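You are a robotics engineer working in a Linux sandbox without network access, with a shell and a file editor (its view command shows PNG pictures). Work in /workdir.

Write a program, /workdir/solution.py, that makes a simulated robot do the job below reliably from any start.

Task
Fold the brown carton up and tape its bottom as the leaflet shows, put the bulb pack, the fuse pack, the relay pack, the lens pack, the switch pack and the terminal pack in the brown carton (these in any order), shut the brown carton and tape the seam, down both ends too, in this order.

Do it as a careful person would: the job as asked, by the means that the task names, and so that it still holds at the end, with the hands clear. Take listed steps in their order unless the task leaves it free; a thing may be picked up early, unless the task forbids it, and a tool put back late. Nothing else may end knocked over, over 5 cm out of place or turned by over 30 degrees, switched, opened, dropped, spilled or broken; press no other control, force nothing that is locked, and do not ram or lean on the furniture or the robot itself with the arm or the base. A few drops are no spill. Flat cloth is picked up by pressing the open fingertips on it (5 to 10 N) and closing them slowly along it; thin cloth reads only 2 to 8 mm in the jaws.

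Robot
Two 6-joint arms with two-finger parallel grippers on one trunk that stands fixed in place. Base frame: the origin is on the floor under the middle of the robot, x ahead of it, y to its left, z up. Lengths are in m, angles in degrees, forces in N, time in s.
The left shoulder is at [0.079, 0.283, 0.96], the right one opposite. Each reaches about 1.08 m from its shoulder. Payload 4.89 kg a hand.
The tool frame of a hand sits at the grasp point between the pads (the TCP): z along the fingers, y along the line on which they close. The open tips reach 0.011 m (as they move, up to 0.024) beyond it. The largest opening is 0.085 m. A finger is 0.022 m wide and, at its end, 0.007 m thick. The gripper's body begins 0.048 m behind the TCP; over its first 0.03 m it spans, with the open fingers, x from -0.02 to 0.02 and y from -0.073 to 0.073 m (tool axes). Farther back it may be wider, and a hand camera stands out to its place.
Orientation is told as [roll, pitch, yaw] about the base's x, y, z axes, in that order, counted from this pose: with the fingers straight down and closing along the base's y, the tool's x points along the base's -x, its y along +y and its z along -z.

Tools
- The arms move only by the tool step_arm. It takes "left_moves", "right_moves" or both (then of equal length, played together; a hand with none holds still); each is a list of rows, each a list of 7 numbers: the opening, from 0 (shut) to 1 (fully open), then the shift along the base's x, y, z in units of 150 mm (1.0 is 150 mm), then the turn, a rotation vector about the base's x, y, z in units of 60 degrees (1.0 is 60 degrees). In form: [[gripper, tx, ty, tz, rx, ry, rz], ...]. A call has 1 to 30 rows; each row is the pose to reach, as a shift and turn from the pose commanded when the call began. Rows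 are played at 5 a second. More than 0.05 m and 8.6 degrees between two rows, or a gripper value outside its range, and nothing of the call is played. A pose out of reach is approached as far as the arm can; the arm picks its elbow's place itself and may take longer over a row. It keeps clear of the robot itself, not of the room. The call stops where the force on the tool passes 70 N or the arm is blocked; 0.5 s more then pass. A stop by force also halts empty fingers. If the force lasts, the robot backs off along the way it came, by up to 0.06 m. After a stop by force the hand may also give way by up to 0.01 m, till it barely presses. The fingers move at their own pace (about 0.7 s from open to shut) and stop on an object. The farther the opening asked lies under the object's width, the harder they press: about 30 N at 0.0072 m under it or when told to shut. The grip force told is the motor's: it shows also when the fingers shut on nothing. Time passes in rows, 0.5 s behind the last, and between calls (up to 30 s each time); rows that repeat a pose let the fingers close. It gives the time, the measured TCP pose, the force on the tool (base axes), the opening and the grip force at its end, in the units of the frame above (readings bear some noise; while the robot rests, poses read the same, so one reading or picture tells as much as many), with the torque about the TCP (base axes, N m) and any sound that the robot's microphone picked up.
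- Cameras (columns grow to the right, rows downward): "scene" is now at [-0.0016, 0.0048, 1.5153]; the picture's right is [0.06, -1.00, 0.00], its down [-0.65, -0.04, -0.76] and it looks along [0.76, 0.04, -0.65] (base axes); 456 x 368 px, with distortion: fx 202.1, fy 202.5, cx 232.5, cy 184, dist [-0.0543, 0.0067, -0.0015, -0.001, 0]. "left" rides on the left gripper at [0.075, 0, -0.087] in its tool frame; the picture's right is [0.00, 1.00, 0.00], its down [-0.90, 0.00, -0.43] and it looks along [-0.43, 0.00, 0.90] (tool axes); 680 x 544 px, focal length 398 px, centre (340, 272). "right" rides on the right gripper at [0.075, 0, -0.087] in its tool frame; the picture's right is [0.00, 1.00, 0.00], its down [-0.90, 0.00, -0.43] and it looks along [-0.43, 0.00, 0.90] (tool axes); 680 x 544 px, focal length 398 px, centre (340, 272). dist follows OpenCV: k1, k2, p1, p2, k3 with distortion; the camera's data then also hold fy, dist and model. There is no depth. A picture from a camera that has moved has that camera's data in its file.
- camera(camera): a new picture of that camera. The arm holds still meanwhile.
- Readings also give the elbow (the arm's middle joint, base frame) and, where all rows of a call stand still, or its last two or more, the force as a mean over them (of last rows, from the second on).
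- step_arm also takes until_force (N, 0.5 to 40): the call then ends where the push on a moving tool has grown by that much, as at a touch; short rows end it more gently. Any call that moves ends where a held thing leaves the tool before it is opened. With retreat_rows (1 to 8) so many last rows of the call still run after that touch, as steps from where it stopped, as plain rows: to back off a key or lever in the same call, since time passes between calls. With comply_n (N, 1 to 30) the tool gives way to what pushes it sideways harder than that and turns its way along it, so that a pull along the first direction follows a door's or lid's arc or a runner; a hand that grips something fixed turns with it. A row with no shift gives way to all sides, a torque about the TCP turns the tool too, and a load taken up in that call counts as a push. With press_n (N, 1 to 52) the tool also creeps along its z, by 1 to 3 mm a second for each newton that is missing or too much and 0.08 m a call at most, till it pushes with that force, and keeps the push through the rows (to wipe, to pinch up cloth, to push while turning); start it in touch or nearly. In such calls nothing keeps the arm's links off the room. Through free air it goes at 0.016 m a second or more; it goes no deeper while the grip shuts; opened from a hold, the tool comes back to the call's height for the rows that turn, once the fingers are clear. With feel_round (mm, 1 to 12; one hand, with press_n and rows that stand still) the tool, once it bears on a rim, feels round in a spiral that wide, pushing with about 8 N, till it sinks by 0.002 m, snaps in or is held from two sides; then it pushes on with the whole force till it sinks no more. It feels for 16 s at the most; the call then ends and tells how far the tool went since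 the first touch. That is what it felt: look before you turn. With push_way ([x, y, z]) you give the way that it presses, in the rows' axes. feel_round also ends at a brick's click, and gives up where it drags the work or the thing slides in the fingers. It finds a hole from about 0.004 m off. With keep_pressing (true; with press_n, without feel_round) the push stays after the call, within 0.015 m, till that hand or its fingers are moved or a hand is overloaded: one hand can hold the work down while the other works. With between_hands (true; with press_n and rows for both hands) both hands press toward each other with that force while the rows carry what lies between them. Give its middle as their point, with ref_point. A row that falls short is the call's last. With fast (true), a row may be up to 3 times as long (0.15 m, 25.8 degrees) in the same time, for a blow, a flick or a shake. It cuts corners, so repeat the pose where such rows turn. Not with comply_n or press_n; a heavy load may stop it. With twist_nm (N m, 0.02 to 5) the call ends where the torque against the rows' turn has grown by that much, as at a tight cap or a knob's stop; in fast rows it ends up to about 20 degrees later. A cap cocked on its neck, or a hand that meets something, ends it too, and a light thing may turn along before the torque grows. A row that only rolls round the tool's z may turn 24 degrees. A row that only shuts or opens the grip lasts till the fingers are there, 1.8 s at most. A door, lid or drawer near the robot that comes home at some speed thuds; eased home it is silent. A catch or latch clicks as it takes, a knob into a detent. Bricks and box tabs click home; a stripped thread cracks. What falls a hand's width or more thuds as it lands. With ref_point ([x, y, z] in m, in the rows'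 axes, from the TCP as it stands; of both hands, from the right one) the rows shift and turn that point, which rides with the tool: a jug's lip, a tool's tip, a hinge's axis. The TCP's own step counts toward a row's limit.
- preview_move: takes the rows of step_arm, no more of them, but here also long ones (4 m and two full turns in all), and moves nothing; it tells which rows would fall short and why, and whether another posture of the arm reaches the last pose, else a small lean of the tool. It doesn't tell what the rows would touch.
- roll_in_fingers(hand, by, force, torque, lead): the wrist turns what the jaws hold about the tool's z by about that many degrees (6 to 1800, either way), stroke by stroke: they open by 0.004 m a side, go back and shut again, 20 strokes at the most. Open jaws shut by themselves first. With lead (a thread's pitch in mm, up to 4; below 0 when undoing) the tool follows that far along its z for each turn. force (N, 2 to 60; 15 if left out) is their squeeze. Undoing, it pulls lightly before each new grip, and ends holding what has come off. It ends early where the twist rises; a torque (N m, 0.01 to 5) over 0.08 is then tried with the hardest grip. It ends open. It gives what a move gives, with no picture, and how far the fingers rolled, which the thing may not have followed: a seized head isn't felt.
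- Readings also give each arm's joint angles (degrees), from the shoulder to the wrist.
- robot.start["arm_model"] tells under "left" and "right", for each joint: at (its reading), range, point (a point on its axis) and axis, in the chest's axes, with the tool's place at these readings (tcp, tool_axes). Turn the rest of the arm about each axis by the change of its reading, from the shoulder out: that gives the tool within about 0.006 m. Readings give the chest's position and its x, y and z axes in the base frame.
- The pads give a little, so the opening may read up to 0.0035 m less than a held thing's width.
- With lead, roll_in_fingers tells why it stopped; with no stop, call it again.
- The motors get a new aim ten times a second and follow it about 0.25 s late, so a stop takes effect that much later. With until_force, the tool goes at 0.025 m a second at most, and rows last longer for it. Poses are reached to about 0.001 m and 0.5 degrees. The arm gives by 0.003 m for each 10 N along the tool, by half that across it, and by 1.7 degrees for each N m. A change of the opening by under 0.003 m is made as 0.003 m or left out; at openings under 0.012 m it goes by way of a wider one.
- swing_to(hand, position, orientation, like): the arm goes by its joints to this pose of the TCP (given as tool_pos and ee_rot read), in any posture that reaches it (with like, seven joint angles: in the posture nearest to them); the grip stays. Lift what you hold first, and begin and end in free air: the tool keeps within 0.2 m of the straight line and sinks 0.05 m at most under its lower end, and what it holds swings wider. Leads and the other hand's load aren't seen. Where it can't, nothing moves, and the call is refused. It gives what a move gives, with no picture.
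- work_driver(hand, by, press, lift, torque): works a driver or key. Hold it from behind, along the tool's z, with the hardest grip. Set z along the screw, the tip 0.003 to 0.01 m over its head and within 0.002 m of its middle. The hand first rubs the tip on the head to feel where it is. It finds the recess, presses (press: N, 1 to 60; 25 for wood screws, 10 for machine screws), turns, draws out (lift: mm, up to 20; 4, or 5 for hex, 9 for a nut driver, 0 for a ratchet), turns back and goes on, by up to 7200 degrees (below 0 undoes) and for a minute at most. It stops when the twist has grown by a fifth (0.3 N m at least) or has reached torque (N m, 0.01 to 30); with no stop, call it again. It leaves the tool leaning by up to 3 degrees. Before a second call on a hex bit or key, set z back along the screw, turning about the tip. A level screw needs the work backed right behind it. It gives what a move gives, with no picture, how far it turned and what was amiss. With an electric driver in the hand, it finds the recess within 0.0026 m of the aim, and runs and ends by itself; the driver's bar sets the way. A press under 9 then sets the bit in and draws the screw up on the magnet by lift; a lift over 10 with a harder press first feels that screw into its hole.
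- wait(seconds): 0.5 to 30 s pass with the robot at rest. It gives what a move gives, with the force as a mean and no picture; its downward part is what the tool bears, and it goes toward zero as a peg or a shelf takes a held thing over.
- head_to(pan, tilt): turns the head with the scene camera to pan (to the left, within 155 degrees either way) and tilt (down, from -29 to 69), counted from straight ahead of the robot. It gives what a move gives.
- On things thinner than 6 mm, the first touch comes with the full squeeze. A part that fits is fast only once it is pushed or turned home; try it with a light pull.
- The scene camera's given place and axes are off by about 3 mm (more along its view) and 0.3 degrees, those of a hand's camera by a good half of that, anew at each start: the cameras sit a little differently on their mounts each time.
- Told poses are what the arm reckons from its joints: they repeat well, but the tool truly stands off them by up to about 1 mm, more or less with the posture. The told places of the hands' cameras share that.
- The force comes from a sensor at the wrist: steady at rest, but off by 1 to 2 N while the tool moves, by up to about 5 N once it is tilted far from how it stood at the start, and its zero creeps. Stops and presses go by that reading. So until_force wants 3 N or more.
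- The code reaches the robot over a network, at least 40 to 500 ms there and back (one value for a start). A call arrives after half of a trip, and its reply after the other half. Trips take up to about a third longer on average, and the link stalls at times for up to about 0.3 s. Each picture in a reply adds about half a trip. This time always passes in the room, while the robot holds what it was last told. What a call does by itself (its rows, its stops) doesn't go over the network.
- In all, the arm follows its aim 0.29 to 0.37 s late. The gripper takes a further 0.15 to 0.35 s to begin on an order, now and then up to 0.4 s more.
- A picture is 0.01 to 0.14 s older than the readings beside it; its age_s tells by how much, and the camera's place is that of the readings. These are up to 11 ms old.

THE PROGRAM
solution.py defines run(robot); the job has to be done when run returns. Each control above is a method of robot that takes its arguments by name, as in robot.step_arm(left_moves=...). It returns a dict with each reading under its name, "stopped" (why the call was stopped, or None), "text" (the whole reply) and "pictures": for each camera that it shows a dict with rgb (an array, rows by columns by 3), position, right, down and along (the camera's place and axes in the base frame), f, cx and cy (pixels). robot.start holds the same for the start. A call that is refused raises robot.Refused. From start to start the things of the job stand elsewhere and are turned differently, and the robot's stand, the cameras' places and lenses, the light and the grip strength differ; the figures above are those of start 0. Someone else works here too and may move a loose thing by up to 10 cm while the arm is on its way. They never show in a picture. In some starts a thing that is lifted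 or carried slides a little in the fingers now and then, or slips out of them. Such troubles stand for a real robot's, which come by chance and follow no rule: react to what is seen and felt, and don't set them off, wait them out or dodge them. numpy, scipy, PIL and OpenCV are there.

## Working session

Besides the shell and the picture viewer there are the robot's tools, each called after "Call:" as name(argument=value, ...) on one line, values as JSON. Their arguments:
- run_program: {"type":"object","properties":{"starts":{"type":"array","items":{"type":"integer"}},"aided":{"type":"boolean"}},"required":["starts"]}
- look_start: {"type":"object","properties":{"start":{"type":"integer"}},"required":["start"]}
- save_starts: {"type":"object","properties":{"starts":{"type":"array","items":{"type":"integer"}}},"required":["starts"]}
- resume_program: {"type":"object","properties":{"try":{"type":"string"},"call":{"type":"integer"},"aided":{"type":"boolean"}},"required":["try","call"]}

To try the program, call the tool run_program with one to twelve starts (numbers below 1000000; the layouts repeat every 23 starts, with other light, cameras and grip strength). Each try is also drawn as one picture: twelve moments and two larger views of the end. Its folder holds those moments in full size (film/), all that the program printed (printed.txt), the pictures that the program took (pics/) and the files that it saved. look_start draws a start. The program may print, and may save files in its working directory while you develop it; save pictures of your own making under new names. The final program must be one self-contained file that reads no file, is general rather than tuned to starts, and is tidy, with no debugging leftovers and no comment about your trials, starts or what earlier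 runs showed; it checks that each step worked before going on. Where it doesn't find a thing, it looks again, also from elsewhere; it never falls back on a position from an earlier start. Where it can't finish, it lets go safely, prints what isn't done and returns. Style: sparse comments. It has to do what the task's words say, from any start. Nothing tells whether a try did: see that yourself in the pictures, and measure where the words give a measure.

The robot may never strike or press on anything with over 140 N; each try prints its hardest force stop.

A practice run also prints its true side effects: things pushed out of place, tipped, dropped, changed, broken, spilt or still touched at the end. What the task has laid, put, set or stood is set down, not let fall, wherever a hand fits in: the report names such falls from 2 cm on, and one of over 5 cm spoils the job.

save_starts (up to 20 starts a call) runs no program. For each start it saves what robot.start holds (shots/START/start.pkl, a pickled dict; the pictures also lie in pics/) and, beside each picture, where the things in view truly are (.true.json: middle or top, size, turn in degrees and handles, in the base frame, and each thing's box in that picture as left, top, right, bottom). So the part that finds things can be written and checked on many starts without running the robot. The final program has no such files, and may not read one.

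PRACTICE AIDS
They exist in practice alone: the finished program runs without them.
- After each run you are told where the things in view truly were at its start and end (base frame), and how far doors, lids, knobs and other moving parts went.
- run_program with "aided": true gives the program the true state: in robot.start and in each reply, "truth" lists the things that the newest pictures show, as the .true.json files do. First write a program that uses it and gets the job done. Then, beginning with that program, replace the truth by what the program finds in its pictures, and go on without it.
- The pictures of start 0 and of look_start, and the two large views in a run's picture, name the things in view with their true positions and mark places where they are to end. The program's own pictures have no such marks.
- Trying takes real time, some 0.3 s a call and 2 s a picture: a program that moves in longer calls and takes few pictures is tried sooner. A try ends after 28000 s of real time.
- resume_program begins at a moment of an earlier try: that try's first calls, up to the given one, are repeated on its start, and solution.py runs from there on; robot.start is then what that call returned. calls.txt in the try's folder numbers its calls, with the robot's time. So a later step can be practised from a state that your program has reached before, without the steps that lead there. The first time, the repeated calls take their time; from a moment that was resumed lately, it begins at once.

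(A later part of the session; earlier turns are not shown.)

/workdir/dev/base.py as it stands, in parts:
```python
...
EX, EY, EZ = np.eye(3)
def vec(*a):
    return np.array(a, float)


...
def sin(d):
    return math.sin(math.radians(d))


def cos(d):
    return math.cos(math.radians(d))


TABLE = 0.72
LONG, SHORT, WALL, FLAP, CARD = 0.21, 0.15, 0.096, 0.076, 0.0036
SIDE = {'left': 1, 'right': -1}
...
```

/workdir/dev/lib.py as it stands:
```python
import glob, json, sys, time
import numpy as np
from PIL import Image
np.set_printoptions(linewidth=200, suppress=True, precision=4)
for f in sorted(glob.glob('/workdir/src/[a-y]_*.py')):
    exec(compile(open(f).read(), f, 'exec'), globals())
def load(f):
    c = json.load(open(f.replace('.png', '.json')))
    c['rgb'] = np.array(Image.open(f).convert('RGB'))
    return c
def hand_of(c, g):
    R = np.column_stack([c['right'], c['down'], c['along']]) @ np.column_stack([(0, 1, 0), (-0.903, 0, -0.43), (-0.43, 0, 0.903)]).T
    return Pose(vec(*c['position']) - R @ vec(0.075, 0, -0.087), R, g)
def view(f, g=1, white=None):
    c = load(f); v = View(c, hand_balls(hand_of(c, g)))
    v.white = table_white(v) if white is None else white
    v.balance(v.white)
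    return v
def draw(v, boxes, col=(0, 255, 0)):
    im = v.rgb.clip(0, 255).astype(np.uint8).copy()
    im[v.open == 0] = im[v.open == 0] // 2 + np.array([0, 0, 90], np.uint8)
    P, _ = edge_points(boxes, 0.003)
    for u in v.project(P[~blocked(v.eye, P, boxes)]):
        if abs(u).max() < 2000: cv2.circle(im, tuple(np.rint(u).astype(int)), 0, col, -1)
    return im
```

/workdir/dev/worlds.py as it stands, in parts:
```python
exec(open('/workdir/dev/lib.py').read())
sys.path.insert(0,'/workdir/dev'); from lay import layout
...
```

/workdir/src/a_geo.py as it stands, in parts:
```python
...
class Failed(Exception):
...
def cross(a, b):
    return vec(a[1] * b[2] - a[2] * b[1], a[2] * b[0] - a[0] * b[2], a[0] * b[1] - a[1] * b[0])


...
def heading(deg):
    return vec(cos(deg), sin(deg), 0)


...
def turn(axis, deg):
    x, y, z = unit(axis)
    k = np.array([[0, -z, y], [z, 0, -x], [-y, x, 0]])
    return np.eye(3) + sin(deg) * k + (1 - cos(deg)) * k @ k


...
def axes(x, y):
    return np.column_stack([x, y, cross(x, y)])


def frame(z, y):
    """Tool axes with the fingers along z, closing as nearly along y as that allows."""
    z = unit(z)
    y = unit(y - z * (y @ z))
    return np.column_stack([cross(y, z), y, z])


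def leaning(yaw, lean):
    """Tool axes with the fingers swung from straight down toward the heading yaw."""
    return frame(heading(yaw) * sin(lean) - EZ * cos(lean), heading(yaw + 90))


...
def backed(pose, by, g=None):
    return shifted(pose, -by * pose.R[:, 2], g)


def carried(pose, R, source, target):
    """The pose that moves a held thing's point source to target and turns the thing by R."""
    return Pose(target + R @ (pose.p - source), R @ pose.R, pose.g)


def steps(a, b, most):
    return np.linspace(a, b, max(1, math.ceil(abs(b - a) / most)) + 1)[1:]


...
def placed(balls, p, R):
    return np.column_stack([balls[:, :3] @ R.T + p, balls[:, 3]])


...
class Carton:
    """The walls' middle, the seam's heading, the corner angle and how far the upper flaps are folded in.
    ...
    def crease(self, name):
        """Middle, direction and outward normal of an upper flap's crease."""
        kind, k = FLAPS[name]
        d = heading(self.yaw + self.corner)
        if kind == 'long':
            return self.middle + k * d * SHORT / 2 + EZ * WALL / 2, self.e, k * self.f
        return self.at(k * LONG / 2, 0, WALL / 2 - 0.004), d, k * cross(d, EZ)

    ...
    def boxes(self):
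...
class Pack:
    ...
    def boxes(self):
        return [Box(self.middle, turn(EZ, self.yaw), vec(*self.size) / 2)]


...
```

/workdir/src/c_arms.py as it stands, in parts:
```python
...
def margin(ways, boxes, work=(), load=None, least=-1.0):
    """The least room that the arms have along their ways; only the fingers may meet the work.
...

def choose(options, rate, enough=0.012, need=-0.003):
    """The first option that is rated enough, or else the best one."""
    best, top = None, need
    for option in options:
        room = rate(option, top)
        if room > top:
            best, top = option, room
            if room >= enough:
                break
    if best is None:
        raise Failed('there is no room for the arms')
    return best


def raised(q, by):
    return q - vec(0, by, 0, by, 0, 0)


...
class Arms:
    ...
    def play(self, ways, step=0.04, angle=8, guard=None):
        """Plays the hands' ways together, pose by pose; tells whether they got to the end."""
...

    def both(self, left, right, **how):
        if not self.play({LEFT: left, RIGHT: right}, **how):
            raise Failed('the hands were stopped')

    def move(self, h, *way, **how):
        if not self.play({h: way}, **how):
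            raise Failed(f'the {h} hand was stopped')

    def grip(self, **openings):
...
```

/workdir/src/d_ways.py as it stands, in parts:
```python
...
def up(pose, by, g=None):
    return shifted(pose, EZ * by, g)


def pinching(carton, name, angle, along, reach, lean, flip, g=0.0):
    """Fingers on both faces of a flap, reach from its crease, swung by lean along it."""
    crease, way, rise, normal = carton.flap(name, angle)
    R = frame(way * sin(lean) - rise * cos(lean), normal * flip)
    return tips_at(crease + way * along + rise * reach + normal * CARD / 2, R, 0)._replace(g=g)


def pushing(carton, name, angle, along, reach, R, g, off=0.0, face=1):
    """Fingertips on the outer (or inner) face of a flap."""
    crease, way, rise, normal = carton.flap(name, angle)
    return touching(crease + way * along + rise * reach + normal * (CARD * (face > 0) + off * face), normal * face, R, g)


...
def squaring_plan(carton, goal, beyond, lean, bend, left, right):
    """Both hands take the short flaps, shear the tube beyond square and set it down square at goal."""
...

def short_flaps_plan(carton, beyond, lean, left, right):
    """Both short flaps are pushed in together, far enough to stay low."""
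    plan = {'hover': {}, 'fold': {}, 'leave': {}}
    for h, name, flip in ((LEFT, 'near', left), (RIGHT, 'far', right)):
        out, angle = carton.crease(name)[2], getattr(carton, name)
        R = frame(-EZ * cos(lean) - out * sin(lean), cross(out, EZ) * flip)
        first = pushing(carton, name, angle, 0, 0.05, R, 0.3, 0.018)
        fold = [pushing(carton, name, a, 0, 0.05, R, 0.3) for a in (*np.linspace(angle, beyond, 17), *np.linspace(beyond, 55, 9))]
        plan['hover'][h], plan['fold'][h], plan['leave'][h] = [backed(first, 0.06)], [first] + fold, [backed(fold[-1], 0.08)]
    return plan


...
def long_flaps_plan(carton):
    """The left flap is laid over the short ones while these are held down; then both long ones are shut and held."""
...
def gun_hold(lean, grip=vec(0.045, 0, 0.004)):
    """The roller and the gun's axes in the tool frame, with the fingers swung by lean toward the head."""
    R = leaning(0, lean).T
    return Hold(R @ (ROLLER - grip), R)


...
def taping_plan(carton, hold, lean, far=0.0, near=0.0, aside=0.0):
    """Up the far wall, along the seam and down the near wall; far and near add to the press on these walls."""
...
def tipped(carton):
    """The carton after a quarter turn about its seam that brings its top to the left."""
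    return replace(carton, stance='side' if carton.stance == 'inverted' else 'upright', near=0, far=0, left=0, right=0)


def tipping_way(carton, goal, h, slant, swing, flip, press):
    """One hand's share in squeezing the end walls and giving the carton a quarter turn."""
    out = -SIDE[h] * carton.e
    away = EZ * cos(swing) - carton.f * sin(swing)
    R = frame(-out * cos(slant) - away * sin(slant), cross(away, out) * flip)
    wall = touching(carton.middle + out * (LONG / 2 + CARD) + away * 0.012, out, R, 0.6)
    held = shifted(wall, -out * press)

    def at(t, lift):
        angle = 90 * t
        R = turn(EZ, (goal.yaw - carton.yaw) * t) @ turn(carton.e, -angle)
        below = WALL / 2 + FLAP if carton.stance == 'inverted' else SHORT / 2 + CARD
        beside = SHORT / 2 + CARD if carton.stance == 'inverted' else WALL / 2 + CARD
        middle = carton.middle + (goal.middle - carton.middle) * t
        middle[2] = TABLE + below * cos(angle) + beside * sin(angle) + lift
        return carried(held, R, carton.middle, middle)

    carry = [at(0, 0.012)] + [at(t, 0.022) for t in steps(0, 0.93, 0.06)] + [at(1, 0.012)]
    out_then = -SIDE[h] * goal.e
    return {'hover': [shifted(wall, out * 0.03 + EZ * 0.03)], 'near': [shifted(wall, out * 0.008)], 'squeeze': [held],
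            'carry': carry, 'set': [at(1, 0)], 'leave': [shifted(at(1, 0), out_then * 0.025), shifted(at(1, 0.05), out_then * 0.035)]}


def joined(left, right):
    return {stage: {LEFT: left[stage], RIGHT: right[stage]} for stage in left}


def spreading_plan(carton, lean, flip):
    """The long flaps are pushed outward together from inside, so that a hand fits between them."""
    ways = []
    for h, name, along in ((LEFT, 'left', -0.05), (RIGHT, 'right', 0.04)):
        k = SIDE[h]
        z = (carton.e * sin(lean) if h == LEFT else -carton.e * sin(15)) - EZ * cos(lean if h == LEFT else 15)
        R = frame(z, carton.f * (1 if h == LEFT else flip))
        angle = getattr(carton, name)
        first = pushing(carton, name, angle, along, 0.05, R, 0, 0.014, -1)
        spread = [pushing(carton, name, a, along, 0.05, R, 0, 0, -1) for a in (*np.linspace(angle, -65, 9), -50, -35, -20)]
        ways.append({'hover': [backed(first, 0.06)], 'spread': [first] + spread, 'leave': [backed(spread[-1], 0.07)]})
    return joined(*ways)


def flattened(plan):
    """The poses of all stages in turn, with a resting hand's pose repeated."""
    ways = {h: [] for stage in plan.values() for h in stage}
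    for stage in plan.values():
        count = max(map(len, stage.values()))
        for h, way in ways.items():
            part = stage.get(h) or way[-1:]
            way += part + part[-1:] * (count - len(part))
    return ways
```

```bash
cd /workdir; cat > /tmp/t3.py <<'E'
exec(open('/workdir/dev/lib.py').read())
def table(edge): return Box(vec(edge+0.4,-0.4,TABLE-0.04),np.eye(3),vec(0.4,1,0.04))
def rate(c,goal,h,o,edge):
    w=tipping_way(c,goal,h,*o,0.003)
    way=[p for s in w.values() for p in s]
    m=margin({h:way},[table(edge)])
    return min(m,margin({h:w['hover']+w['near']},[],c.boxes())+0.005,margin({h:w['leave']},[],goal.boxes())+0.005)
O=list(itertools.product((30,45,60,20),(45,60,75,90,30),(1,-1)))
for edge,x,y in((0.63,0.78,-0.13),(0.63,0.73,-0.13),(0.584,0.68,-0.15),(0.676,0.776,-0.26),(0.676,0.776,-0.30)):
  for y0,y1,y2 in((-45,-45,-45),(-45,-70,-45),(-55,-55,-55)):
    a=Carton(x,y,y0); b=replace(tipped(a),yaw=y1,x=x+0.02,y=y); d=replace(tipped(b),yaw=y2,x=x,y=y)
    out=[]
    for c,goal in((a,b),(b,d)):
        for h in SIDE:
            R=sorted(((round(rate(c,goal,h,o,edge),3),o) for o in O),reverse=True)
            out.append('%s %s n=%d'%(h[0],R[0],sum(r>0.01 for r,_ in R)))
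    print(edge,x,y,(y0,y1,y2),' | '.join(out))
E
python3 /tmp/t3.py
```

```text
0.63 0.78 -0.13 (-45, -45, -45) l (0.053, (30, 90, -1)) n=27 | r (-1.0, (60, 90, 1)) n=0 | l (0.046, (45, 60, -1)) n=26 | r (-1.0, (60, 90, 1)) n=0
0.63 0.78 -0.13 (-45, -70, -45) l (0.053, (30, 90, 1)) n=33 | r (np.float64(0.004), (45, 90, 1)) n=0 | l (0.046, (45, 60, -1)) n=15 | r (-1.0, (60, 90, 1)) n=0
0.63 0.78 -0.13 (-55, -55, -55) l (0.053, (30, 75, -1)) n=30 | r (-0.043, (60, 90, 1)) n=0 | l (0.046, (45, 60, -1)) n=23 | r (-0.086, (60, 90, 1)) n=0
0.63 0.73 -0.13 (-45, -45, -45) l (0.056, (20, 60, -1)) n=28 | r (np.float64(-0.028), (60, 90, 1)) n=0 | l (0.046, (45, 75, -1)) n=27 | r (np.float64(-0.029), (60, 90, 1)) n=0
0.63 0.73 -0.13 (-45, -70, -45) l (np.float64(0.052), (30, 75, 1)) n=33 | r (np.float64(0.017), (45, 75, 1)) n=2 | l (0.046, (45, 60, -1)) n=26 | r (-0.037, (60, 90, 1)) n=0
0.63 0.73 -0.13 (-55, -55, -55) l (0.053, (30, 75, -1)) n=31 | r (np.float64(-0.012), (45, 90, 1)) n=0 | l (0.046, (45, 60, -1)) n=31 | r (np.float64(0.006), (60, 75, 1)) n=0
0.584 0.68 -0.15 (-45, -45, -45) l (0.056, (20, 60, -1)) n=26 | r (np.float64(0.015), (45, 90, 1)) n=1 | l (0.046, (45, 75, -1)) n=26 | r (0.008, (45, 90, 1)) n=0
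0.584 0.68 -0.15 (-45, -70, -45) l (0.053, (30, 75, 1)) n=34 | r (np.float64(0.05), (30, 75, 1)) n=10 | l (0.046, (45, 60, -1)) n=25 | r (np.float64(0.022), (60, 75, -1)) n=2
0.584 0.68 -0.15 (-55, -55, -55) l (0.053, (30, 60, -1)) n=31 | r (0.027, (30, 90, 1)) n=1 | l (0.046, (45, 60, -1)) n=31 | r (0.015, (30, 75, 1)) n=1
0.676 0.776 -0.26 (-45, -45, -45) l (0.056, (20, 90, -1)) n=21 | r (-1.0, (60, 90, 1)) n=0 | l (0.046, (45, 75, -1)) n=18 | r (-1.0, (60, 90, 1)) n=0
0.676 0.776 -0.26 (-45, -70, -45) l (0.053, (30, 90, 1)) n=30 | r (0.002, (60, 75, 1)) n=0 | l (0.046, (45, 60, -1)) n=17 | r (-1.0, (60, 90, 1)) n=0
0.676 0.776 -0.26 (-55, -55, -55) l (0.053, (30, 90, -1)) n=28 | r (np.float64(-0.026), (60, 90, 1)) n=0 | l (0.046, (45, 60, -1)) n=25 | r (np.float64(-0.028), (60, 90, 1)) n=0
0.676 0.776 -0.3 (-45, -45, -45) l (0.056, (20, 90, -1)) n=18 | r (-1.0, (60, 90, 1)) n=0 | l (0.046, (45, 75, -1)) n=17 | r (-1.0, (60, 90, 1)) n=0
0.676 0.776 -0.3 (-45, -70, -45) l (0.053, (30, 90, 1)) n=27 | r (np.float64(0.001), (60, 90, 1)) n=0 | l (0.046, (45, 60, -1)) n=14 | r (-1.0, (60, 90, 1)) n=0
0.676 0.776 -0.3 (-55, -55, -55) l (0.053, (30, 90, -1)) n=25 | r (-1.0, (60, 90, 1)) n=0 | l (0.046, (45, 60, -1)) n=25 | r (np.float64(-0.021), (60, 90, 1)) n=0
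```

```bash
cd /workdir; sed -i 's/for y0,y1,y2 in((-45,-45,-45),(-45,-70,-45),(-55,-55,-55)):/for y0,y1,y2 in((-45,-90,-90),(-45,-80,-75),(-55,-100,-100)):/; s/x=x+0.02,y=y/x=edge+0.09,y=y/; s/(round(rate(c,goal,h,o,edge),3),o)/(round(float(rate(c,goal,h,o,edge)),3),o)/' /tmp/t3.py; python3 /tmp/t3.py
```

```text
0.63 0.78 -0.13 (-45, -90, -90) l (0.046, (45, 90, 1)) n=36 | r (0.042, (45, 45, 1)) n=9 | l (0.046, (45, 60, -1)) n=19 | r (0.041, (45, 60, -1)) n=15
0.63 0.78 -0.13 (-45, -80, -75) l (0.053, (30, 90, 1)) n=35 | r (0.036, (45, 60, 1)) n=5 | l (0.046, (45, 60, -1)) n=27 | r (0.025, (60, 75, -1)) n=2
0.63 0.78 -0.13 (-55, -100, -100) l (0.046, (45, 90, 1)) n=30 | r (0.042, (45, 45, 1)) n=13 | l (0.025, (60, 75, -1)) n=6 | r (0.046, (45, 60, -1)) n=23
0.63 0.73 -0.13 (-45, -90, -90) l (0.046, (45, 90, 1)) n=36 | r (0.042, (45, 45, 1)) n=10 | l (0.046, (45, 60, -1)) n=21 | r (0.041, (45, 60, -1)) n=19
0.63 0.73 -0.13 (-45, -80, -75) l (0.046, (45, 90, 1)) n=35 | r (0.037, (45, 60, 1)) n=7 | l (0.046, (45, 60, -1)) n=29 | r (0.027, (45, 60, 1)) n=6
0.63 0.73 -0.13 (-55, -100, -100) l (0.046, (45, 90, 1)) n=30 | r (0.052, (30, 45, 1)) n=19 | l (0.046, (45, 60, -1)) n=13 | r (0.046, (45, 60, -1)) n=25
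0.584 0.68 -0.15 (-45, -90, -90) l (0.046, (45, 90, 1)) n=34 | r (0.053, (30, 60, 1)) n=16 | l (0.046, (45, 60, -1)) n=21 | r (0.037, (45, 45, 1)) n=22
0.584 0.68 -0.15 (-45, -80, -75) l (0.046, (45, 90, 1)) n=35 | r (0.053, (30, 60, 1)) n=16 | l (0.046, (45, 60, -1)) n=27 | r (0.036, (45, 45, 1)) n=16
0.584 0.68 -0.15 (-55, -100, -100) l (0.046, (45, 75, 1)) n=34 | r (0.053, (30, 45, 1)) n=19 | l (0.046, (45, 60, -1)) n=15 | r (0.046, (45, 60, -1)) n=23
0.676 0.776 -0.26 (-45, -90, -90) l (0.052, (30, 90, 1)) n=24 | r (0.036, (60, 60, 1)) n=5 | l (0.026, (30, 45, 1)) n=12 | r (0.026, (45, 60, 1)) n=11
0.676 0.776 -0.26 (-45, -80, -75) l (0.053, (30, 90, 1)) n=30 | r (0.024, (45, 75, 1)) n=3 | l (0.046, (45, 60, -1)) n=23 | r (0.025, (60, 75, -1)) n=2
0.676 0.776 -0.26 (-55, -100, -100) l (0.046, (45, 90, 1)) n=16 | r (0.042, (45, 45, 1)) n=8 | l (0.0, (30, 60, 1)) n=0 | r (0.04, (45, 60, -1)) n=21
0.676 0.776 -0.3 (-45, -90, -90) l (0.053, (30, 90, 1)) n=22 | r (0.036, (60, 60, 1)) n=3 | l (0.019, (30, 45, 1)) n=8 | r (0.026, (20, 45, 1)) n=11
0.676 0.776 -0.3 (-45, -80, -75) l (0.053, (30, 90, 1)) n=27 | r (0.015, (60, 75, 1)) n=1 | l (0.046, (45, 60, -1)) n=19 | r (0.019, (60, 75, -1)) n=2
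0.676 0.776 -0.3 (-55, -100, -100) l (0.046, (45, 90, 1)) n=14 | r (0.042, (45, 60, 1)) n=8 | l (-0.016, (60, 90, 1)) n=0 | r (0.037, (45, 45, 1)) n=22
```

```bash
cd /workdir; python3 - <<'E'
s=open('src/c_arms.py').read()
old=s[s.index('def choose('):s.index('def raised(')]
new='''def best(options, rate, enough=0.012, need=-0.003):
    """The first option that is rated enough, or else the best one, with its rating."""
    found, top = None, need
    for option in options:
        room = rate(option, top)
        if room > top:
            found, top = option, room
            if room >= enough:
                break
    return found, top


def choose(options, rate, enough=0.012, need=-0.003):
    found, _ = best(options, rate, enough, need)
    if found is None:
        raise Failed('there is no room for the arms')
    return found


'''
s=s.replace(old,new)
s=s.replace('''    def both(self, left, right, **how):
        if not self.play({LEFT: left, RIGHT: right}, **how):
            raise Failed('the hands were stopped')

    def move(self, h, *way, **how):
        if not self.play({h: way}, **how):
            raise Failed(f'the {h} hand was stopped')
''','''    def do(self, ways, **how):
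        if not self.play(ways, **how):
            raise Failed(self.reading['stopped'] or 'a hand fell short')

    def move(self, h, *way, **how):
        self.do({h: way}, **how)
''')
open('src/c_arms.py','w').write(s)
s=open('src/d_ways.py').read()
s=s.replace("+ away * 0.012, out, R, 0.6)","- away * 0.004, out, R, 0.6)")
s=s.replace('''def flattened(plan):''','''def shifting_plan(carton, goal, name, lean, flip):
    """The right hand takes an upper flap and slides the carton to goal."""
    def hand(t, lift=0.0, g=0.0):
        state = replace(carton, x=carton.x + (goal.x - carton.x) * t, y=carton.y + (goal.y - carton.y) * t,
                        yaw=carton.yaw + (goal.yaw - carton.yaw) * t)
        return up(pinching(state, name, None, 0, FLAP - 0.03, lean, flip, g), lift)

    return {'hover': {RIGHT: [backed(hand(0, g=0.4), 0.06)]}, 'reach': {RIGHT: [hand(0, g=0.4)]},
            'slide': {RIGHT: [hand(t, 0.001) for t in np.linspace(0, 1, 12)] + [hand(1)]},
            'leave': {RIGHT: [backed(hand(1, g=0.4), 0.06)]}}


def flattened(plan):''')
open('src/d_ways.py','w').write(s)
E
cat > /tmp/t4.py <<'E'
exec(open('/workdir/dev/lib.py').read())
def table(edge): return Box(vec(edge+0.4,-0.4,TABLE-0.04),np.eye(3),vec(0.4,1,0.04))
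F=(1,-1)
def show(name,build,opts,boxes,work=(),load=None):
    R=sorted(((round(float(margin(flattened(build(*o)),boxes,work,load)),3),o) for o in opts),key=lambda r:-r[0])
    return '%s %s'%(name,' '.join('%.3f%s'%(r,str(o).replace(' ','')) for r,o in R[:2]))
hold=gun_hold(41); load={RIGHT:placed(GUN_BALLS,hold.roller-hold.R@ROLLER,hold.R)}
for edge,x,y in((0.63,0.73,-0.14),(0.584,0.69,-0.2),(0.676,0.776,-0.14),(0.676,0.76,-0.26),(0.676,0.76,-0.30)):
  for yaw in(-35,-45,-55,-65):
    c=Carton(x,y,yaw); T=[table(edge)]; u=replace(c,stance='upright',left=-30,right=-30)
    print(edge,x,y,yaw,' | '.join([
      show('sq',lambda *o:squaring_plan(replace(c,corner=30),c,130,*o),itertools.product((0,15),(0,20),F,F),T),
      show('sh',lambda *o:short_flaps_plan(c,125,*o),itertools.product((20,10),F,F),T),
      show('lo',lambda *o:long_flaps_plan(c),[()],T),
      show('ta',lambda *o:taping_plan(c,hold,*o),[(40,),(55,)],T,(),load),
      show('sp',lambda *o:spreading_plan(replace(u,left=0,right=0),*o),itertools.product((20,35),F),T),
      show('lo',lambda *o:long_flaps_plan(u),[()],T),
      show('ta',lambda *o:taping_plan(u,hold,*o),[(40,),(55,)],T,(),load)]))
E
python3 /tmp/t4.py
```

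```text
0.63 0.73 -0.14 -35 sq 0.022(0,0,1,-1) 0.022(0,0,-1,-1) | sh 0.017(10,1,1) -0.016(10,1,-1) | lo 0.036() | ta 0.017(55,) 0.004(40,) | sp 0.084(35,1) 0.070(20,-1) | lo 0.036() | ta 0.015(55,) 0.004(40,)
0.63 0.73 -0.14 -45 sq 0.041(0,0,1,-1) 0.023(0,0,-1,-1) | sh 0.017(10,1,1) 0.010(20,1,1) | lo 0.036() | ta 0.017(55,) 0.004(40,) | sp 0.094(35,-1) 0.084(20,-1) | lo 0.036() | ta 0.015(55,) 0.004(40,)
0.63 0.73 -0.14 -55 sq 0.059(0,0,1,-1) 0.023(0,20,1,-1) | sh 0.046(20,1,1) 0.030(20,1,-1) | lo 0.036() | ta 0.017(55,) -0.008(40,) | sp 0.110(35,-1) 0.084(20,-1) | lo 0.036() | ta 0.007(55,) -0.008(40,)
0.63 0.73 -0.14 -65 sq 0.059(0,0,1,-1) 0.049(0,20,1,-1) | sh 0.061(20,1,1) 0.030(20,1,-1) | lo 0.036() | ta -0.048(55,) -0.054(40,) | sp 0.110(35,-1) 0.084(20,-1) | lo 0.036() | ta -0.047(55,) -0.061(40,)
0.584 0.69 -0.2 -35 sq 0.018(0,20,1,-1) 0.018(0,20,-1,-1) | sh 0.021(20,1,1) 0.021(20,1,-1) | lo 0.036() | ta 0.017(55,) 0.004(40,) | sp 0.084(35,1) 0.058(20,1) | lo 0.036() | ta 0.015(55,) 0.004(40,)
0.584 0.69 -0.2 -45 sq 0.051(0,20,1,-1) 0.037(0,20,-1,-1) | sh 0.051(20,1,1) 0.030(20,1,-1) | lo 0.036() | ta 0.017(55,) 0.004(40,) | sp 0.084(35,1) 0.080(20,-1) | lo 0.036() | ta 0.015(55,) 0.004(40,)
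0.584 0.69 -0.2 -55 sq 0.071(0,20,1,-1) 0.050(0,0,1,-1) | sh 0.061(20,1,1) 0.030(20,1,-1) | lo 0.036() | ta 0.017(55,) 0.002(40,) | sp 0.105(35,-1) 0.084(20,-1) | lo 0.036() | ta 0.015(55,) 0.002(40,)
0.584 0.69 -0.2 -65 sq 0.091(0,20,1,-1) 0.059(0,0,1,-1) | sh 0.061(20,1,1) 0.030(20,1,-1) | lo 0.036() | ta -0.020(55,) -0.023(40,) | sp 0.110(35,-1) 0.084(20,-1) | lo 0.036() | ta -0.021(55,) -0.036(40,)
0.676 0.776 -0.14 -35 sq 0.022(0,0,1,-1) 0.022(0,0,-1,-1) | sh -1.000(20,1,1) -1.000(20,1,-1) | lo 0.036() | ta 0.017(55,) 0.004(40,) | sp 0.080(35,1) 0.070(20,-1) | lo 0.036() | ta 0.015(55,) 0.004(40,)
0.676 0.776 -0.14 -45 sq 0.040(0,0,1,-1) 0.019(0,0,-1,-1) | sh -1.000(20,1,1) -1.000(20,1,-1) | lo 0.036() | ta 0.017(55,) 0.004(40,) | sp 0.095(35,-1) 0.084(20,-1) | lo 0.036() | ta 0.015(55,) 0.004(40,)
0.676 0.776 -0.14 -55 sq 0.059(0,0,1,-1) -0.009(0,0,-1,-1) | sh 0.017(10,1,1) 0.003(20,1,1) | lo 0.036() | ta 0.002(55,) -0.010(40,) | sp 0.110(35,-1) 0.084(20,-1) | lo 0.036() | ta 0.013(55,) -0.010(40,)
0.676 0.776 -0.14 -65 sq 0.059(0,0,1,-1) 0.005(0,20,1,-1) | sh 0.042(20,1,1) 0.030(20,1,-1) | lo 0.036() | ta -0.092(55,) -1.000(40,) | sp 0.110(35,-1) 0.084(35,1) | lo 0.036() | ta -0.062(55,) -0.073(40,)
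0.676 0.76 -0.26 -35 sq 0.002(0,0,1,-1) 0.002(0,0,-1,-1) | sh 0.003(10,1,1) -0.016(10,1,-1) | lo 0.036() | ta 0.017(55,) 0.004(40,) | sp 0.084(35,1) 0.058(20,1) | lo 0.036() | ta 0.015(55,) 0.004(40,)
0.676 0.76 -0.26 -45 sq 0.006(0,0,1,-1) 0.006(0,0,-1,-1) | sh 0.017(10,1,1) -0.016(10,1,-1) | lo 0.036() | ta 0.017(55,) 0.004(40,) | sp 0.084(35,1) 0.070(20,-1) | lo 0.036() | ta 0.015(55,) 0.004(40,)
0.676 0.76 -0.26 -55 sq 0.010(0,20,1,-1) 0.010(0,20,-1,-1) | sh 0.018(20,1,1) 0.018(20,1,-1) | lo 0.036() | ta 0.017(55,) -1.000(40,) | sp 0.094(35,-1) 0.084(35,1) | lo 0.036() | ta 0.015(55,) 0.004(40,)
0.676 0.76 -0.26 -65 sq 0.005(0,20,1,-1) 0.003(0,0,1,-1) | sh 0.054(20,1,1) 0.030(20,1,-1) | lo 0.036() | ta -1.000(40,) -1.000(55,) | sp 0.067(35,1) 0.067(35,-1) | lo 0.036() | ta -1.000(40,) -1.000(55,)
0.676 0.76 -0.3 -35 sq -1.000(0,0,1,1) -1.000(0,0,1,-1) | sh -1.000(20,1,1) -1.000(20,1,-1) | lo 0.036() | ta 0.017(55,) 0.004(40,) | sp 0.084(35,1) 0.055(20,1) | lo 0.036() | ta 0.015(55,) 0.004(40,)
0.676 0.76 -0.3 -45 sq -1.000(0,0,1,1) -1.000(0,0,1,-1) | sh -1.000(20,1,1) -1.000(20,1,-1) | lo 0.036() | ta 0.017(55,) 0.004(40,) | sp 0.084(35,1) 0.062(35,-1) | lo 0.036() | ta 0.015(55,) 0.004(40,)
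0.676 0.76 -0.3 -55 sq -1.000(0,0,1,1) -1.000(0,0,1,-1) | sh 0.014(20,1,1) 0.014(20,1,-1) | lo 0.036() | ta -1.000(40,) -1.000(55,) | sp 0.075(35,1) 0.075(35,-1) | lo 0.036() | ta 0.005(55,) -1.000(40,)
0.676 0.76 -0.3 -65 sq -1.000(0,0,1,1) -1.000(0,0,1,-1) | sh 0.040(20,1,1) 0.030(20,1,-1) | lo 0.036() | ta -1.000(40,) -1.000(55,) | sp 0.044(35,1) 0.044(35,-1) | lo 0.036() | ta -1.000(40,) -1.000(55,)
```

```bash
cd /workdir; python3 - <<'E'
s=open('src/d_ways.py').read()
old=s[s.index('def spreading_plan('):s.index('def shifting_plan(')]
new='''def gripping(pack, across, lean, flip, g):
    """Fingers on the two sides of a pack that lie across one of its level axes."""
    yaw = pack.yaw + 90 * (1 - across)
    R = leaning(yaw, lean) if flip > 0 else leaning(yaw + 180, -lean)
    return Pose(pack.middle + EZ * (pack.size[2] / 2 - 0.012), R, g)


def fetching_plan(h, pack, across, lean, flip):
    grasp = gripping(pack, across, lean, flip, (pack.size[across] + 0.022) / SPAN)
    return {'hover': {h: [backed(grasp, 0.09)]}, 'reach': {h: [grasp]}, 'lift': {h: [up(grasp, 0.06)]}}


def setting_plan(h, pack, across, grasp, goal, roll, high):
    """Sets the held pack down at goal, rolled onto one lower edge by roll about the jaws' width."""
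    width = pack.size[across]
    side = heading(goal.yaw + 90 * across) * (1 if roll > 0 else -1)
    edge = goal.middle + side * width / 2 - EZ * pack.size[2] / 2
    level = carried(grasp, turn(EZ, goal.yaw - pack.yaw), pack.middle, goal.middle)
    pose = carried(level, turn(cross(EZ, side), abs(roll)), edge, edge)._replace(g=(width - 0.004) / SPAN)
    free = pose._replace(g=(width + 0.009) / SPAN)
    return {'hover': {h: [up(pose, high)]}, 'sink': {h: [up(pose, z) for z in steps(high, 0, 0.04)]},
            'release': {h: [free] * 3}, 'leave': {h: [up(free, high)]}}


def slots(carton):
    """Two rows of three places on the carton's floor: where, and the roll that keeps the hand between the flaps."""
    return {(i, k): (Pack(*carton.at(0.061 * i, 0.035 * k, 0)[:2], carton.yaw, TABLE + 2 * CARD), -16 * k)
            for i in (-1, 0, 1) for k in (1, -1)}


'''
s=s.replace(old,new)
s=s.replace('''def short_flaps_plan(carton, beyond, lean, left, right):''','''def short_flaps_plan(carton, beyond, lean, left, right):''').replace('''    for h, name, flip in ((LEFT, 'near', left), (RIGHT, 'far', right)):
        out, angle = carton.crease(name)[2], getattr(carton, name)
        R = frame(-EZ * cos(lean) - out * sin(lean), cross(out, EZ) * flip)''','''    for h, name, flip, slant in ((LEFT, 'near', left, 20), (RIGHT, 'far', right, lean)):
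        out, angle = carton.crease(name)[2], getattr(carton, name)
        R = frame(-EZ * cos(slant) - out * sin(slant), cross(out, EZ) * flip)''')
open('src/d_ways.py','w').write(s)
E
cat > /tmp/t5.py <<'E'
exec(open('/workdir/dev/lib.py').read())
def table(edge): return Box(vec(edge+0.4,-0.4,TABLE-0.04),np.eye(3),vec(0.4,1,0.04))
for edge,x,y in((0.63,0.73,-0.14),(0.676,0.776,-0.14),(0.676,0.76,-0.27)):
    c=Carton(x,y,-50,'upright'); print(edge,x,y)
    pack=Pack(0.8,0,0,TABLE)
    for key,(goal,roll) in slots(c).items():
      out=[]
      for h in SIDE:
        R=[]
        for lean,flip in itertools.product((0,12,-12,24,-24,36,-36),(1,-1)):
            g=gripping(pack,1,lean,flip,0.5)
            R.append((round(float(margin(flattened(setting_plan(h,pack,1,g,goal,roll,0.16)),[],c.boxes())),3),lean,flip))
        out.append(h[0]+' '+' '.join('%.3f(%d,%d)'%r for r in sorted(R,reverse=True)[:4]))
      print('  ',key,' | '.join(out))
E
python3 /tmp/t5.py
```

```text
0.63 0.73 -0.14
   (-1, 1) l 0.001(-12,-1) 0.000(0,1) -0.008(-12,1) -0.018(0,-1) | r 0.001(-12,-1) 0.000(0,1) -0.000(-24,-1) -0.002(-36,1)
   (-1, -1) l 0.001(-12,-1) 0.000(0,1) -0.008(-12,1) -0.018(0,-1) | r 0.001(-12,-1) 0.000(0,1) -0.000(-24,-1) -0.002(-36,1)
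   (0, 1) l 0.001(12,-1) 0.001(0,1) 0.001(0,-1) -0.003(24,-1) | r 0.001(12,-1) 0.001(0,1) 0.001(0,-1) 0.001(-12,1)
   (0, -1) l 0.001(12,-1) 0.001(0,1) 0.001(0,-1) -0.003(24,-1) | r 0.001(12,-1) 0.001(0,1) 0.001(0,-1) 0.001(-12,1)
   (1, 1) l 0.001(12,1) -0.008(12,-1) -0.010(24,1) -0.010(24,-1) | r 0.001(12,1) -0.000(24,1) 0.000(0,-1) -0.007(24,-1)
   (1, -1) l 0.001(12,1) -0.000(24,1) -0.007(24,-1) -0.008(12,-1) | r 0.001(12,1) -0.000(24,1) 0.000(0,-1) -0.002(36,1)
0.676 0.776 -0.14
   (-1, 1) l 0.001(-12,-1) 0.000(0,1) -0.008(-12,1) -0.018(0,-1) | r 0.001(-12,-1) 0.000(0,1) -0.000(-24,-1) -0.002(-36,1)
   (-1, -1) l 0.000(0,1) -0.018(0,-1) -0.022(12,1) -0.022(12,-1) | r 0.001(-12,-1) 0.000(0,1) -0.000(-24,-1) -0.002(-36,1)
   (0, 1) l 0.001(12,-1) 0.001(0,1) 0.001(0,-1) -0.003(24,-1) | r 0.001(12,-1) 0.001(0,1) 0.001(0,-1) 0.001(-12,1)
   (0, -1) l 0.001(12,-1) -0.003(24,-1) -0.012(12,1) -0.014(24,1) | r 0.001(12,-1) 0.001(0,1) 0.001(0,-1) 0.001(-12,1)
   (1, 1) l -0.012(24,1) -0.012(24,-1) -0.024(36,1) -0.024(36,-1) | r 0.001(12,1) -0.000(24,1) 0.000(0,-1) -0.007(24,-1)
   (1, -1) l -0.000(24,1) -0.007(24,-1) -0.017(36,1) -0.017(36,-1) | r 0.001(12,1) -0.000(24,1) 0.000(0,-1) -0.002(36,1)
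0.676 0.76 -0.27
   (-1, 1) l -0.022(12,1) -0.022(12,-1) -0.023(36,1) -0.023(36,-1) | r 0.001(-12,-1) 0.000(0,1) -0.000(-24,-1) -0.002(-36,1)
   (-1, -1) l -0.022(12,1) -0.022(12,-1) -0.023(36,1) -0.023(36,-1) | r 0.001(-12,-1) 0.000(0,1) -0.000(-24,-1) -0.002(-36,1)
   (0, 1) l -0.003(24,-1) -0.014(24,1) -0.034(36,1) -0.034(36,-1) | r 0.001(12,-1) 0.001(0,1) 0.001(0,-1) 0.001(-12,1)
   (0, -1) l -0.003(24,-1) -0.014(24,1) -0.034(36,1) -0.034(36,-1) | r 0.001(12,-1) 0.001(0,1) 0.001(0,-1) 0.001(-12,1)
   (1, 1) l -0.023(36,1) -0.023(36,-1) -1.000(24,1) -1.000(24,-1) | r 0.001(12,1) 0.000(0,-1) -0.004(24,1) -0.007(24,-1)
   (1, -1) l -0.018(36,1) -0.018(36,-1) -1.000(24,1) -1.000(24,-1) | r 0.001(12,1) -0.000(24,1) 0.000(0,-1) -0.007(24,-1)
```

```bash
cd /workdir; python3 - <<'E'
s=open('src/d_ways.py').read()
old=s[s.index('def slots('):s.index('def shifting_plan(')]
new='''def slots(carton):
    """Two rows of three places on the carton's floor, with the roll that keeps the hand off the end walls."""
    return {(i, k): (Pack(*carton.at(0.062 * i, 0.033 * k, 0)[:2], carton.yaw + 90, TABLE + CARD * (1 + abs(i))), 20 * i)
            for i in (1, -1, 0) for k in (1, -1)}


def spreading_plan(carton, beyond, lean, flip):
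    """The long flaps are pushed outward together from inside, so that a hand fits between them."""
    ways = []
    for name, R in (('left', leaning(carton.yaw, lean)), ('right', leaning(carton.yaw + 90 * (1 - flip), 0))):
        angle, along = getattr(carton, name), -0.03 * FLAPS[name][1]
        first = pushing(carton, name, angle, along, 0.05, R, 0, 0.012, -1)
        spread = [pushing(carton, name, a, along, 0.05, R, 0, 0, -1) for a in (*np.linspace(angle, -beyond, 10), -55, -40)]
        ways.append({'hover': [backed(first, 0.06)], 'spread': [first] + spread, 'leave': [backed(spread[-1], 0.07)]})
    return joined(*ways)


'''
s=s.replace(old,new)
open('src/d_ways.py','w').write(s)
E
sed -i "s/c=Carton(x,y,-50,'upright')/c=Carton(x,y,-50,'upright',left=-35,right=-35)/" /tmp/t5.py; cat >> /tmp/t5.py <<'E'
    u=replace(c,left=0,right=0)
    print('spread',[(o,round(float(margin(flattened(spreading_plan(u,75,*o)),[],u.boxes()[:4])),3)) for o in itertools.product((20,35,45),(1,-1))])
E
python3 /tmp/t5.py
```

```text
0.63 0.73 -0.14
   (1, 1) l -0.004(12,1) -0.005(0,1) -0.005(-12,-1) -0.006(12,-1) | r -0.004(12,1) -0.005(24,-1) -0.005(0,1) -0.005(-12,-1)
   (1, -1) l 0.009(-24,1) -0.004(-12,-1) -0.005(12,1) -0.005(0,-1) | r 0.009(-24,1) -0.004(-12,-1) -0.005(12,1) -0.005(0,-1)
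   (-1, 1) l 0.009(24,-1) -0.011(36,-1) -0.014(36,1) -0.017(24,1) | r 0.009(24,-1) -0.004(12,1) -0.005(0,1) -0.005(-12,-1)
   (-1, -1) l -0.005(12,1) -0.016(12,-1) -0.022(24,1) -0.022(24,-1) | r 0.009(-24,1) -0.004(-12,-1) -0.005(12,1) -0.005(0,-1)
   (0, 1) l 0.007(24,-1) -0.004(-12,-1) -0.006(12,1) -0.007(0,1) | r 0.007(24,-1) -0.004(-12,-1) -0.006(12,1) -0.007(0,1)
   (0, -1) l 0.007(-24,1) -0.004(12,1) -0.006(-12,-1) -0.007(0,-1) | r 0.007(-24,1) -0.004(12,1) -0.006(-12,-1) -0.007(0,-1)
spread [((20, 1), 0.018), ((20, -1), 0.036), ((35, 1), 0.018), ((35, -1), 0.018), ((45, 1), 0.005), ((45, -1), 0.005)]
0.676 0.776 -0.14
   (1, 1) l -0.004(12,1) -0.005(0,1) -0.005(-12,-1) -0.006(12,-1) | r -0.004(12,1) -0.005(0,1) -0.005(-12,-1) -0.006(24,-1)
   (1, -1) l 0.009(-24,1) -0.004(-12,-1) -0.005(12,1) -0.005(0,-1) | r 0.009(-24,1) -0.004(-12,-1) -0.005(12,1) -0.005(0,-1)
   (-1, 1) l -0.011(36,-1) -0.014(36,1) -1.000(24,1) -1.000(24,-1) | r 0.009(24,-1) -0.004(12,1) -0.005(0,1) -0.005(-12,-1)
   (-1, -1) l -0.036(36,1) -0.036(36,-1) -1.000(24,1) -1.000(24,-1) | r 0.009(-24,1) -0.004(-12,-1) -0.005(12,1) -0.005(0,-1)
   (0, 1) l 0.007(24,-1) -0.006(12,1) -0.008(12,-1) -0.012(36,1) | r 0.007(24,-1) -0.004(-12,-1) -0.006(12,1) -0.007(0,1)
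   (0, -1) l -0.004(12,1) -0.007(0,-1) -0.011(0,1) -0.014(12,-1) | r 0.007(-24,1) -0.004(12,1) -0.006(-12,-1) -0.007(0,-1)
spread [((20, 1), 0.018), ((20, -1), 0.036), ((35, 1), 0.018), ((35, -1), 0.018), ((45, 1), 0.005), ((45, -1), 0.005)]
0.676 0.76 -0.27
   (1, 1) l -1.000(36,1) -1.000(36,-1) -1.000(24,1) -1.000(24,-1) | r -0.004(12,1) -0.005(0,1) -0.005(-12,-1) -0.006(12,-1)
   (1, -1) l -1.000(36,1) -1.000(36,-1) -1.000(24,1) -1.000(24,-1) | r 0.009(-24,1) -0.004(-12,-1) -0.005(12,1) -0.005(0,-1)
   (-1, 1) l -1.000(36,1) -1.000(36,-1) -1.000(24,1) -1.000(24,-1) | r 0.009(24,-1) -0.004(12,1) -0.005(0,1) -0.005(-12,-1)
   (-1, -1) l -1.000(36,1) -1.000(36,-1) -1.000(24,1) -1.000(24,-1) | r 0.009(-24,1) -0.004(-12,-1) -0.005(12,1) -0.005(0,-1)
   (0, 1) l -1.000(36,1) -1.000(36,-1) -1.000(24,1) -1.000(24,-1) | r 0.007(24,-1) -0.004(-12,-1) -0.006(12,1) -0.007(0,1)
   (0, -1) l -1.000(36,1) -1.000(36,-1) -1.000(24,1) -1.000(24,-1) | r 0.007(-24,1) -0.004(12,1) -0.006(-12,-1) -0.007(0,-1)
spread [((20, 1), 0.018), ((20, -1), 0.032), ((35, 1), 0.018), ((35, -1), 0.018), ((45, 1), 0.005), ((45, -1), 0.005)]
```

```bash
cd /workdir; sed -i 's/EZ \* (pack.size\[2\] \/ 2 - 0.012), R, g)/EZ * pack.size[2] \/ 2 - R[:, 2] * 0.001, R, g)/' src/d_ways.py; python3 - <<'E'
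s=open('/workdir/src/d_ways.py').read()
s=s.replace("return Pose(pack.middle + EZ * pack.size[2] / 2 - R[:, 2] * 0.001, R, g)","return Pose(pack.middle + EZ * (pack.size[2] / 2 - 0.012) - R[:, 2] * 0.013, R, g)")
open('/workdir/src/d_ways.py','w').write(s)
E
sed -i 's/(0,12,-12,24,-24,36,-36)/(0,6,-6,12,-12,20,-20,28,-28,36,-36)/' /tmp/t5.py; python3 /tmp/t5.py | cut -c1-170
```

```text
0.63 0.73 -0.14
   (1, 1) l 0.014(6,1) 0.003(12,-1) 0.002(20,-1) 0.002(0,1) | r 0.014(6,1) 0.008(20,-1) 0.003(12,-1) 0.002(28,-1)
   (1, -1) l 0.014(-6,-1) 0.013(-20,1) 0.003(-12,1) 0.002(0,-1) | r 0.014(-6,-1) 0.013(-20,1) 0.003(-12,1) 0.002(0,-1)
   (-1, 1) l 0.003(20,-1) 0.002(28,-1) -0.010(28,1) -0.014(36,1) | r 0.014(6,1) 0.013(20,-1) 0.003(12,-1) 0.002(28,-1)
   (-1, -1) l -0.010(20,1) -0.014(20,-1) -0.029(28,1) -0.029(28,-1) | r 0.014(-6,-1) 0.013(-20,1) 0.003(-12,1) 0.002(0,-1)
   (0, 1) l 0.015(20,-1) 0.013(6,1) 0.002(12,-1) 0.001(28,-1) | r 0.015(20,-1) 0.013(6,1) 0.002(12,-1) 0.001(28,-1)
   (0, -1) l 0.015(-20,1) 0.013(-6,-1) 0.002(-12,1) 0.001(0,-1) | r 0.015(-20,1) 0.013(-6,-1) 0.002(-12,1) 0.001(0,-1)
spread [((20, 1), 0.018), ((20, -1), 0.036), ((35, 1), 0.018), ((35, -1), 0.018), ((45, 1), 0.005), ((45, -1), 0.005)]
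0.676 0.776 -0.14
   (1, 1) l 0.014(6,1) 0.003(12,-1) 0.002(20,-1) 0.002(0,1) | r 0.014(6,1) 0.007(20,-1) 0.003(12,-1) 0.002(28,-1)
   (1, -1) l 0.014(-6,-1) 0.013(-20,1) 0.003(-12,1) 0.002(0,-1) | r 0.014(-6,-1) 0.013(-20,1) 0.003(-12,1) 0.002(0,-1)
   (-1, 1) l -1.000(36,1) -1.000(36,-1) -1.000(28,1) -1.000(28,-1) | r 0.014(6,1) 0.013(20,-1) 0.003(12,-1) 0.002(28,-1)
   (-1, -1) l -1.000(36,1) -1.000(36,-1) -1.000(28,1) -1.000(28,-1) | r 0.014(-6,-1) 0.013(-20,1) 0.003(-12,1) 0.002(0,-1)
   (0, 1) l 0.008(20,-1) 0.001(28,-1) -0.010(36,1) -0.014(28,1) | r 0.015(20,-1) 0.013(6,1) 0.002(12,-1) 0.001(28,-1)
   (0, -1) l -0.005(12,1) -0.008(6,1) -0.011(6,-1) -0.012(20,1) | r 0.015(-20,1) 0.013(-6,-1) 0.002(-12,1) 0.001(0,-1)
spread [((20, 1), 0.018), ((20, -1), 0.036), ((35, 1), 0.018), ((35, -1), 0.018), ((45, 1), 0.005), ((45, -1), 0.005)]
0.676 0.76 -0.27
   (1, 1) l -1.000(36,1) -1.000(36,-1) -1.000(28,1) -1.000(28,-1) | r 0.014(6,1) 0.003(12,-1) 0.002(0,1) 0.001(12,1)
   (1, -1) l -1.000(36,1) -1.000(36,-1) -1.000(28,1) -1.000(28,-1) | r 0.014(-6,-1) 0.013(-20,1) 0.003(-12,1) 0.002(0,-1)
   (-1, 1) l -1.000(36,1) -1.000(36,-1) -1.000(28,1) -1.000(28,-1) | r 0.014(6,1) 0.013(20,-1) 0.003(12,-1) 0.002(28,-1)
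   (-1, -1) l -1.000(36,1) -1.000(36,-1) -1.000(28,1) -1.000(28,-1) | r 0.014(-6,-1) 0.013(-20,1) 0.003(-12,1) 0.002(0,-1)
   (0, 1) l -1.000(36,1) -1.000(36,-1) -1.000(28,1) -1.000(28,-1) | r 0.015(20,-1) 0.013(6,1) 0.002(12,-1) 0.001(28,-1)
   (0, -1) l -1.000(36,1) -1.000(36,-1) -1.000(28,1) -1.000(28,-1) | r 0.015(-20,1) 0.013(-6,-1) 0.002(-12,1) 0.001(0,-1)
spread [((20, 1), 0.018), ((20, -1), 0.032), ((35, 1), 0.018), ((35, -1), 0.018), ((45, 1), 0.005), ((45, -1), 0.005)]
```

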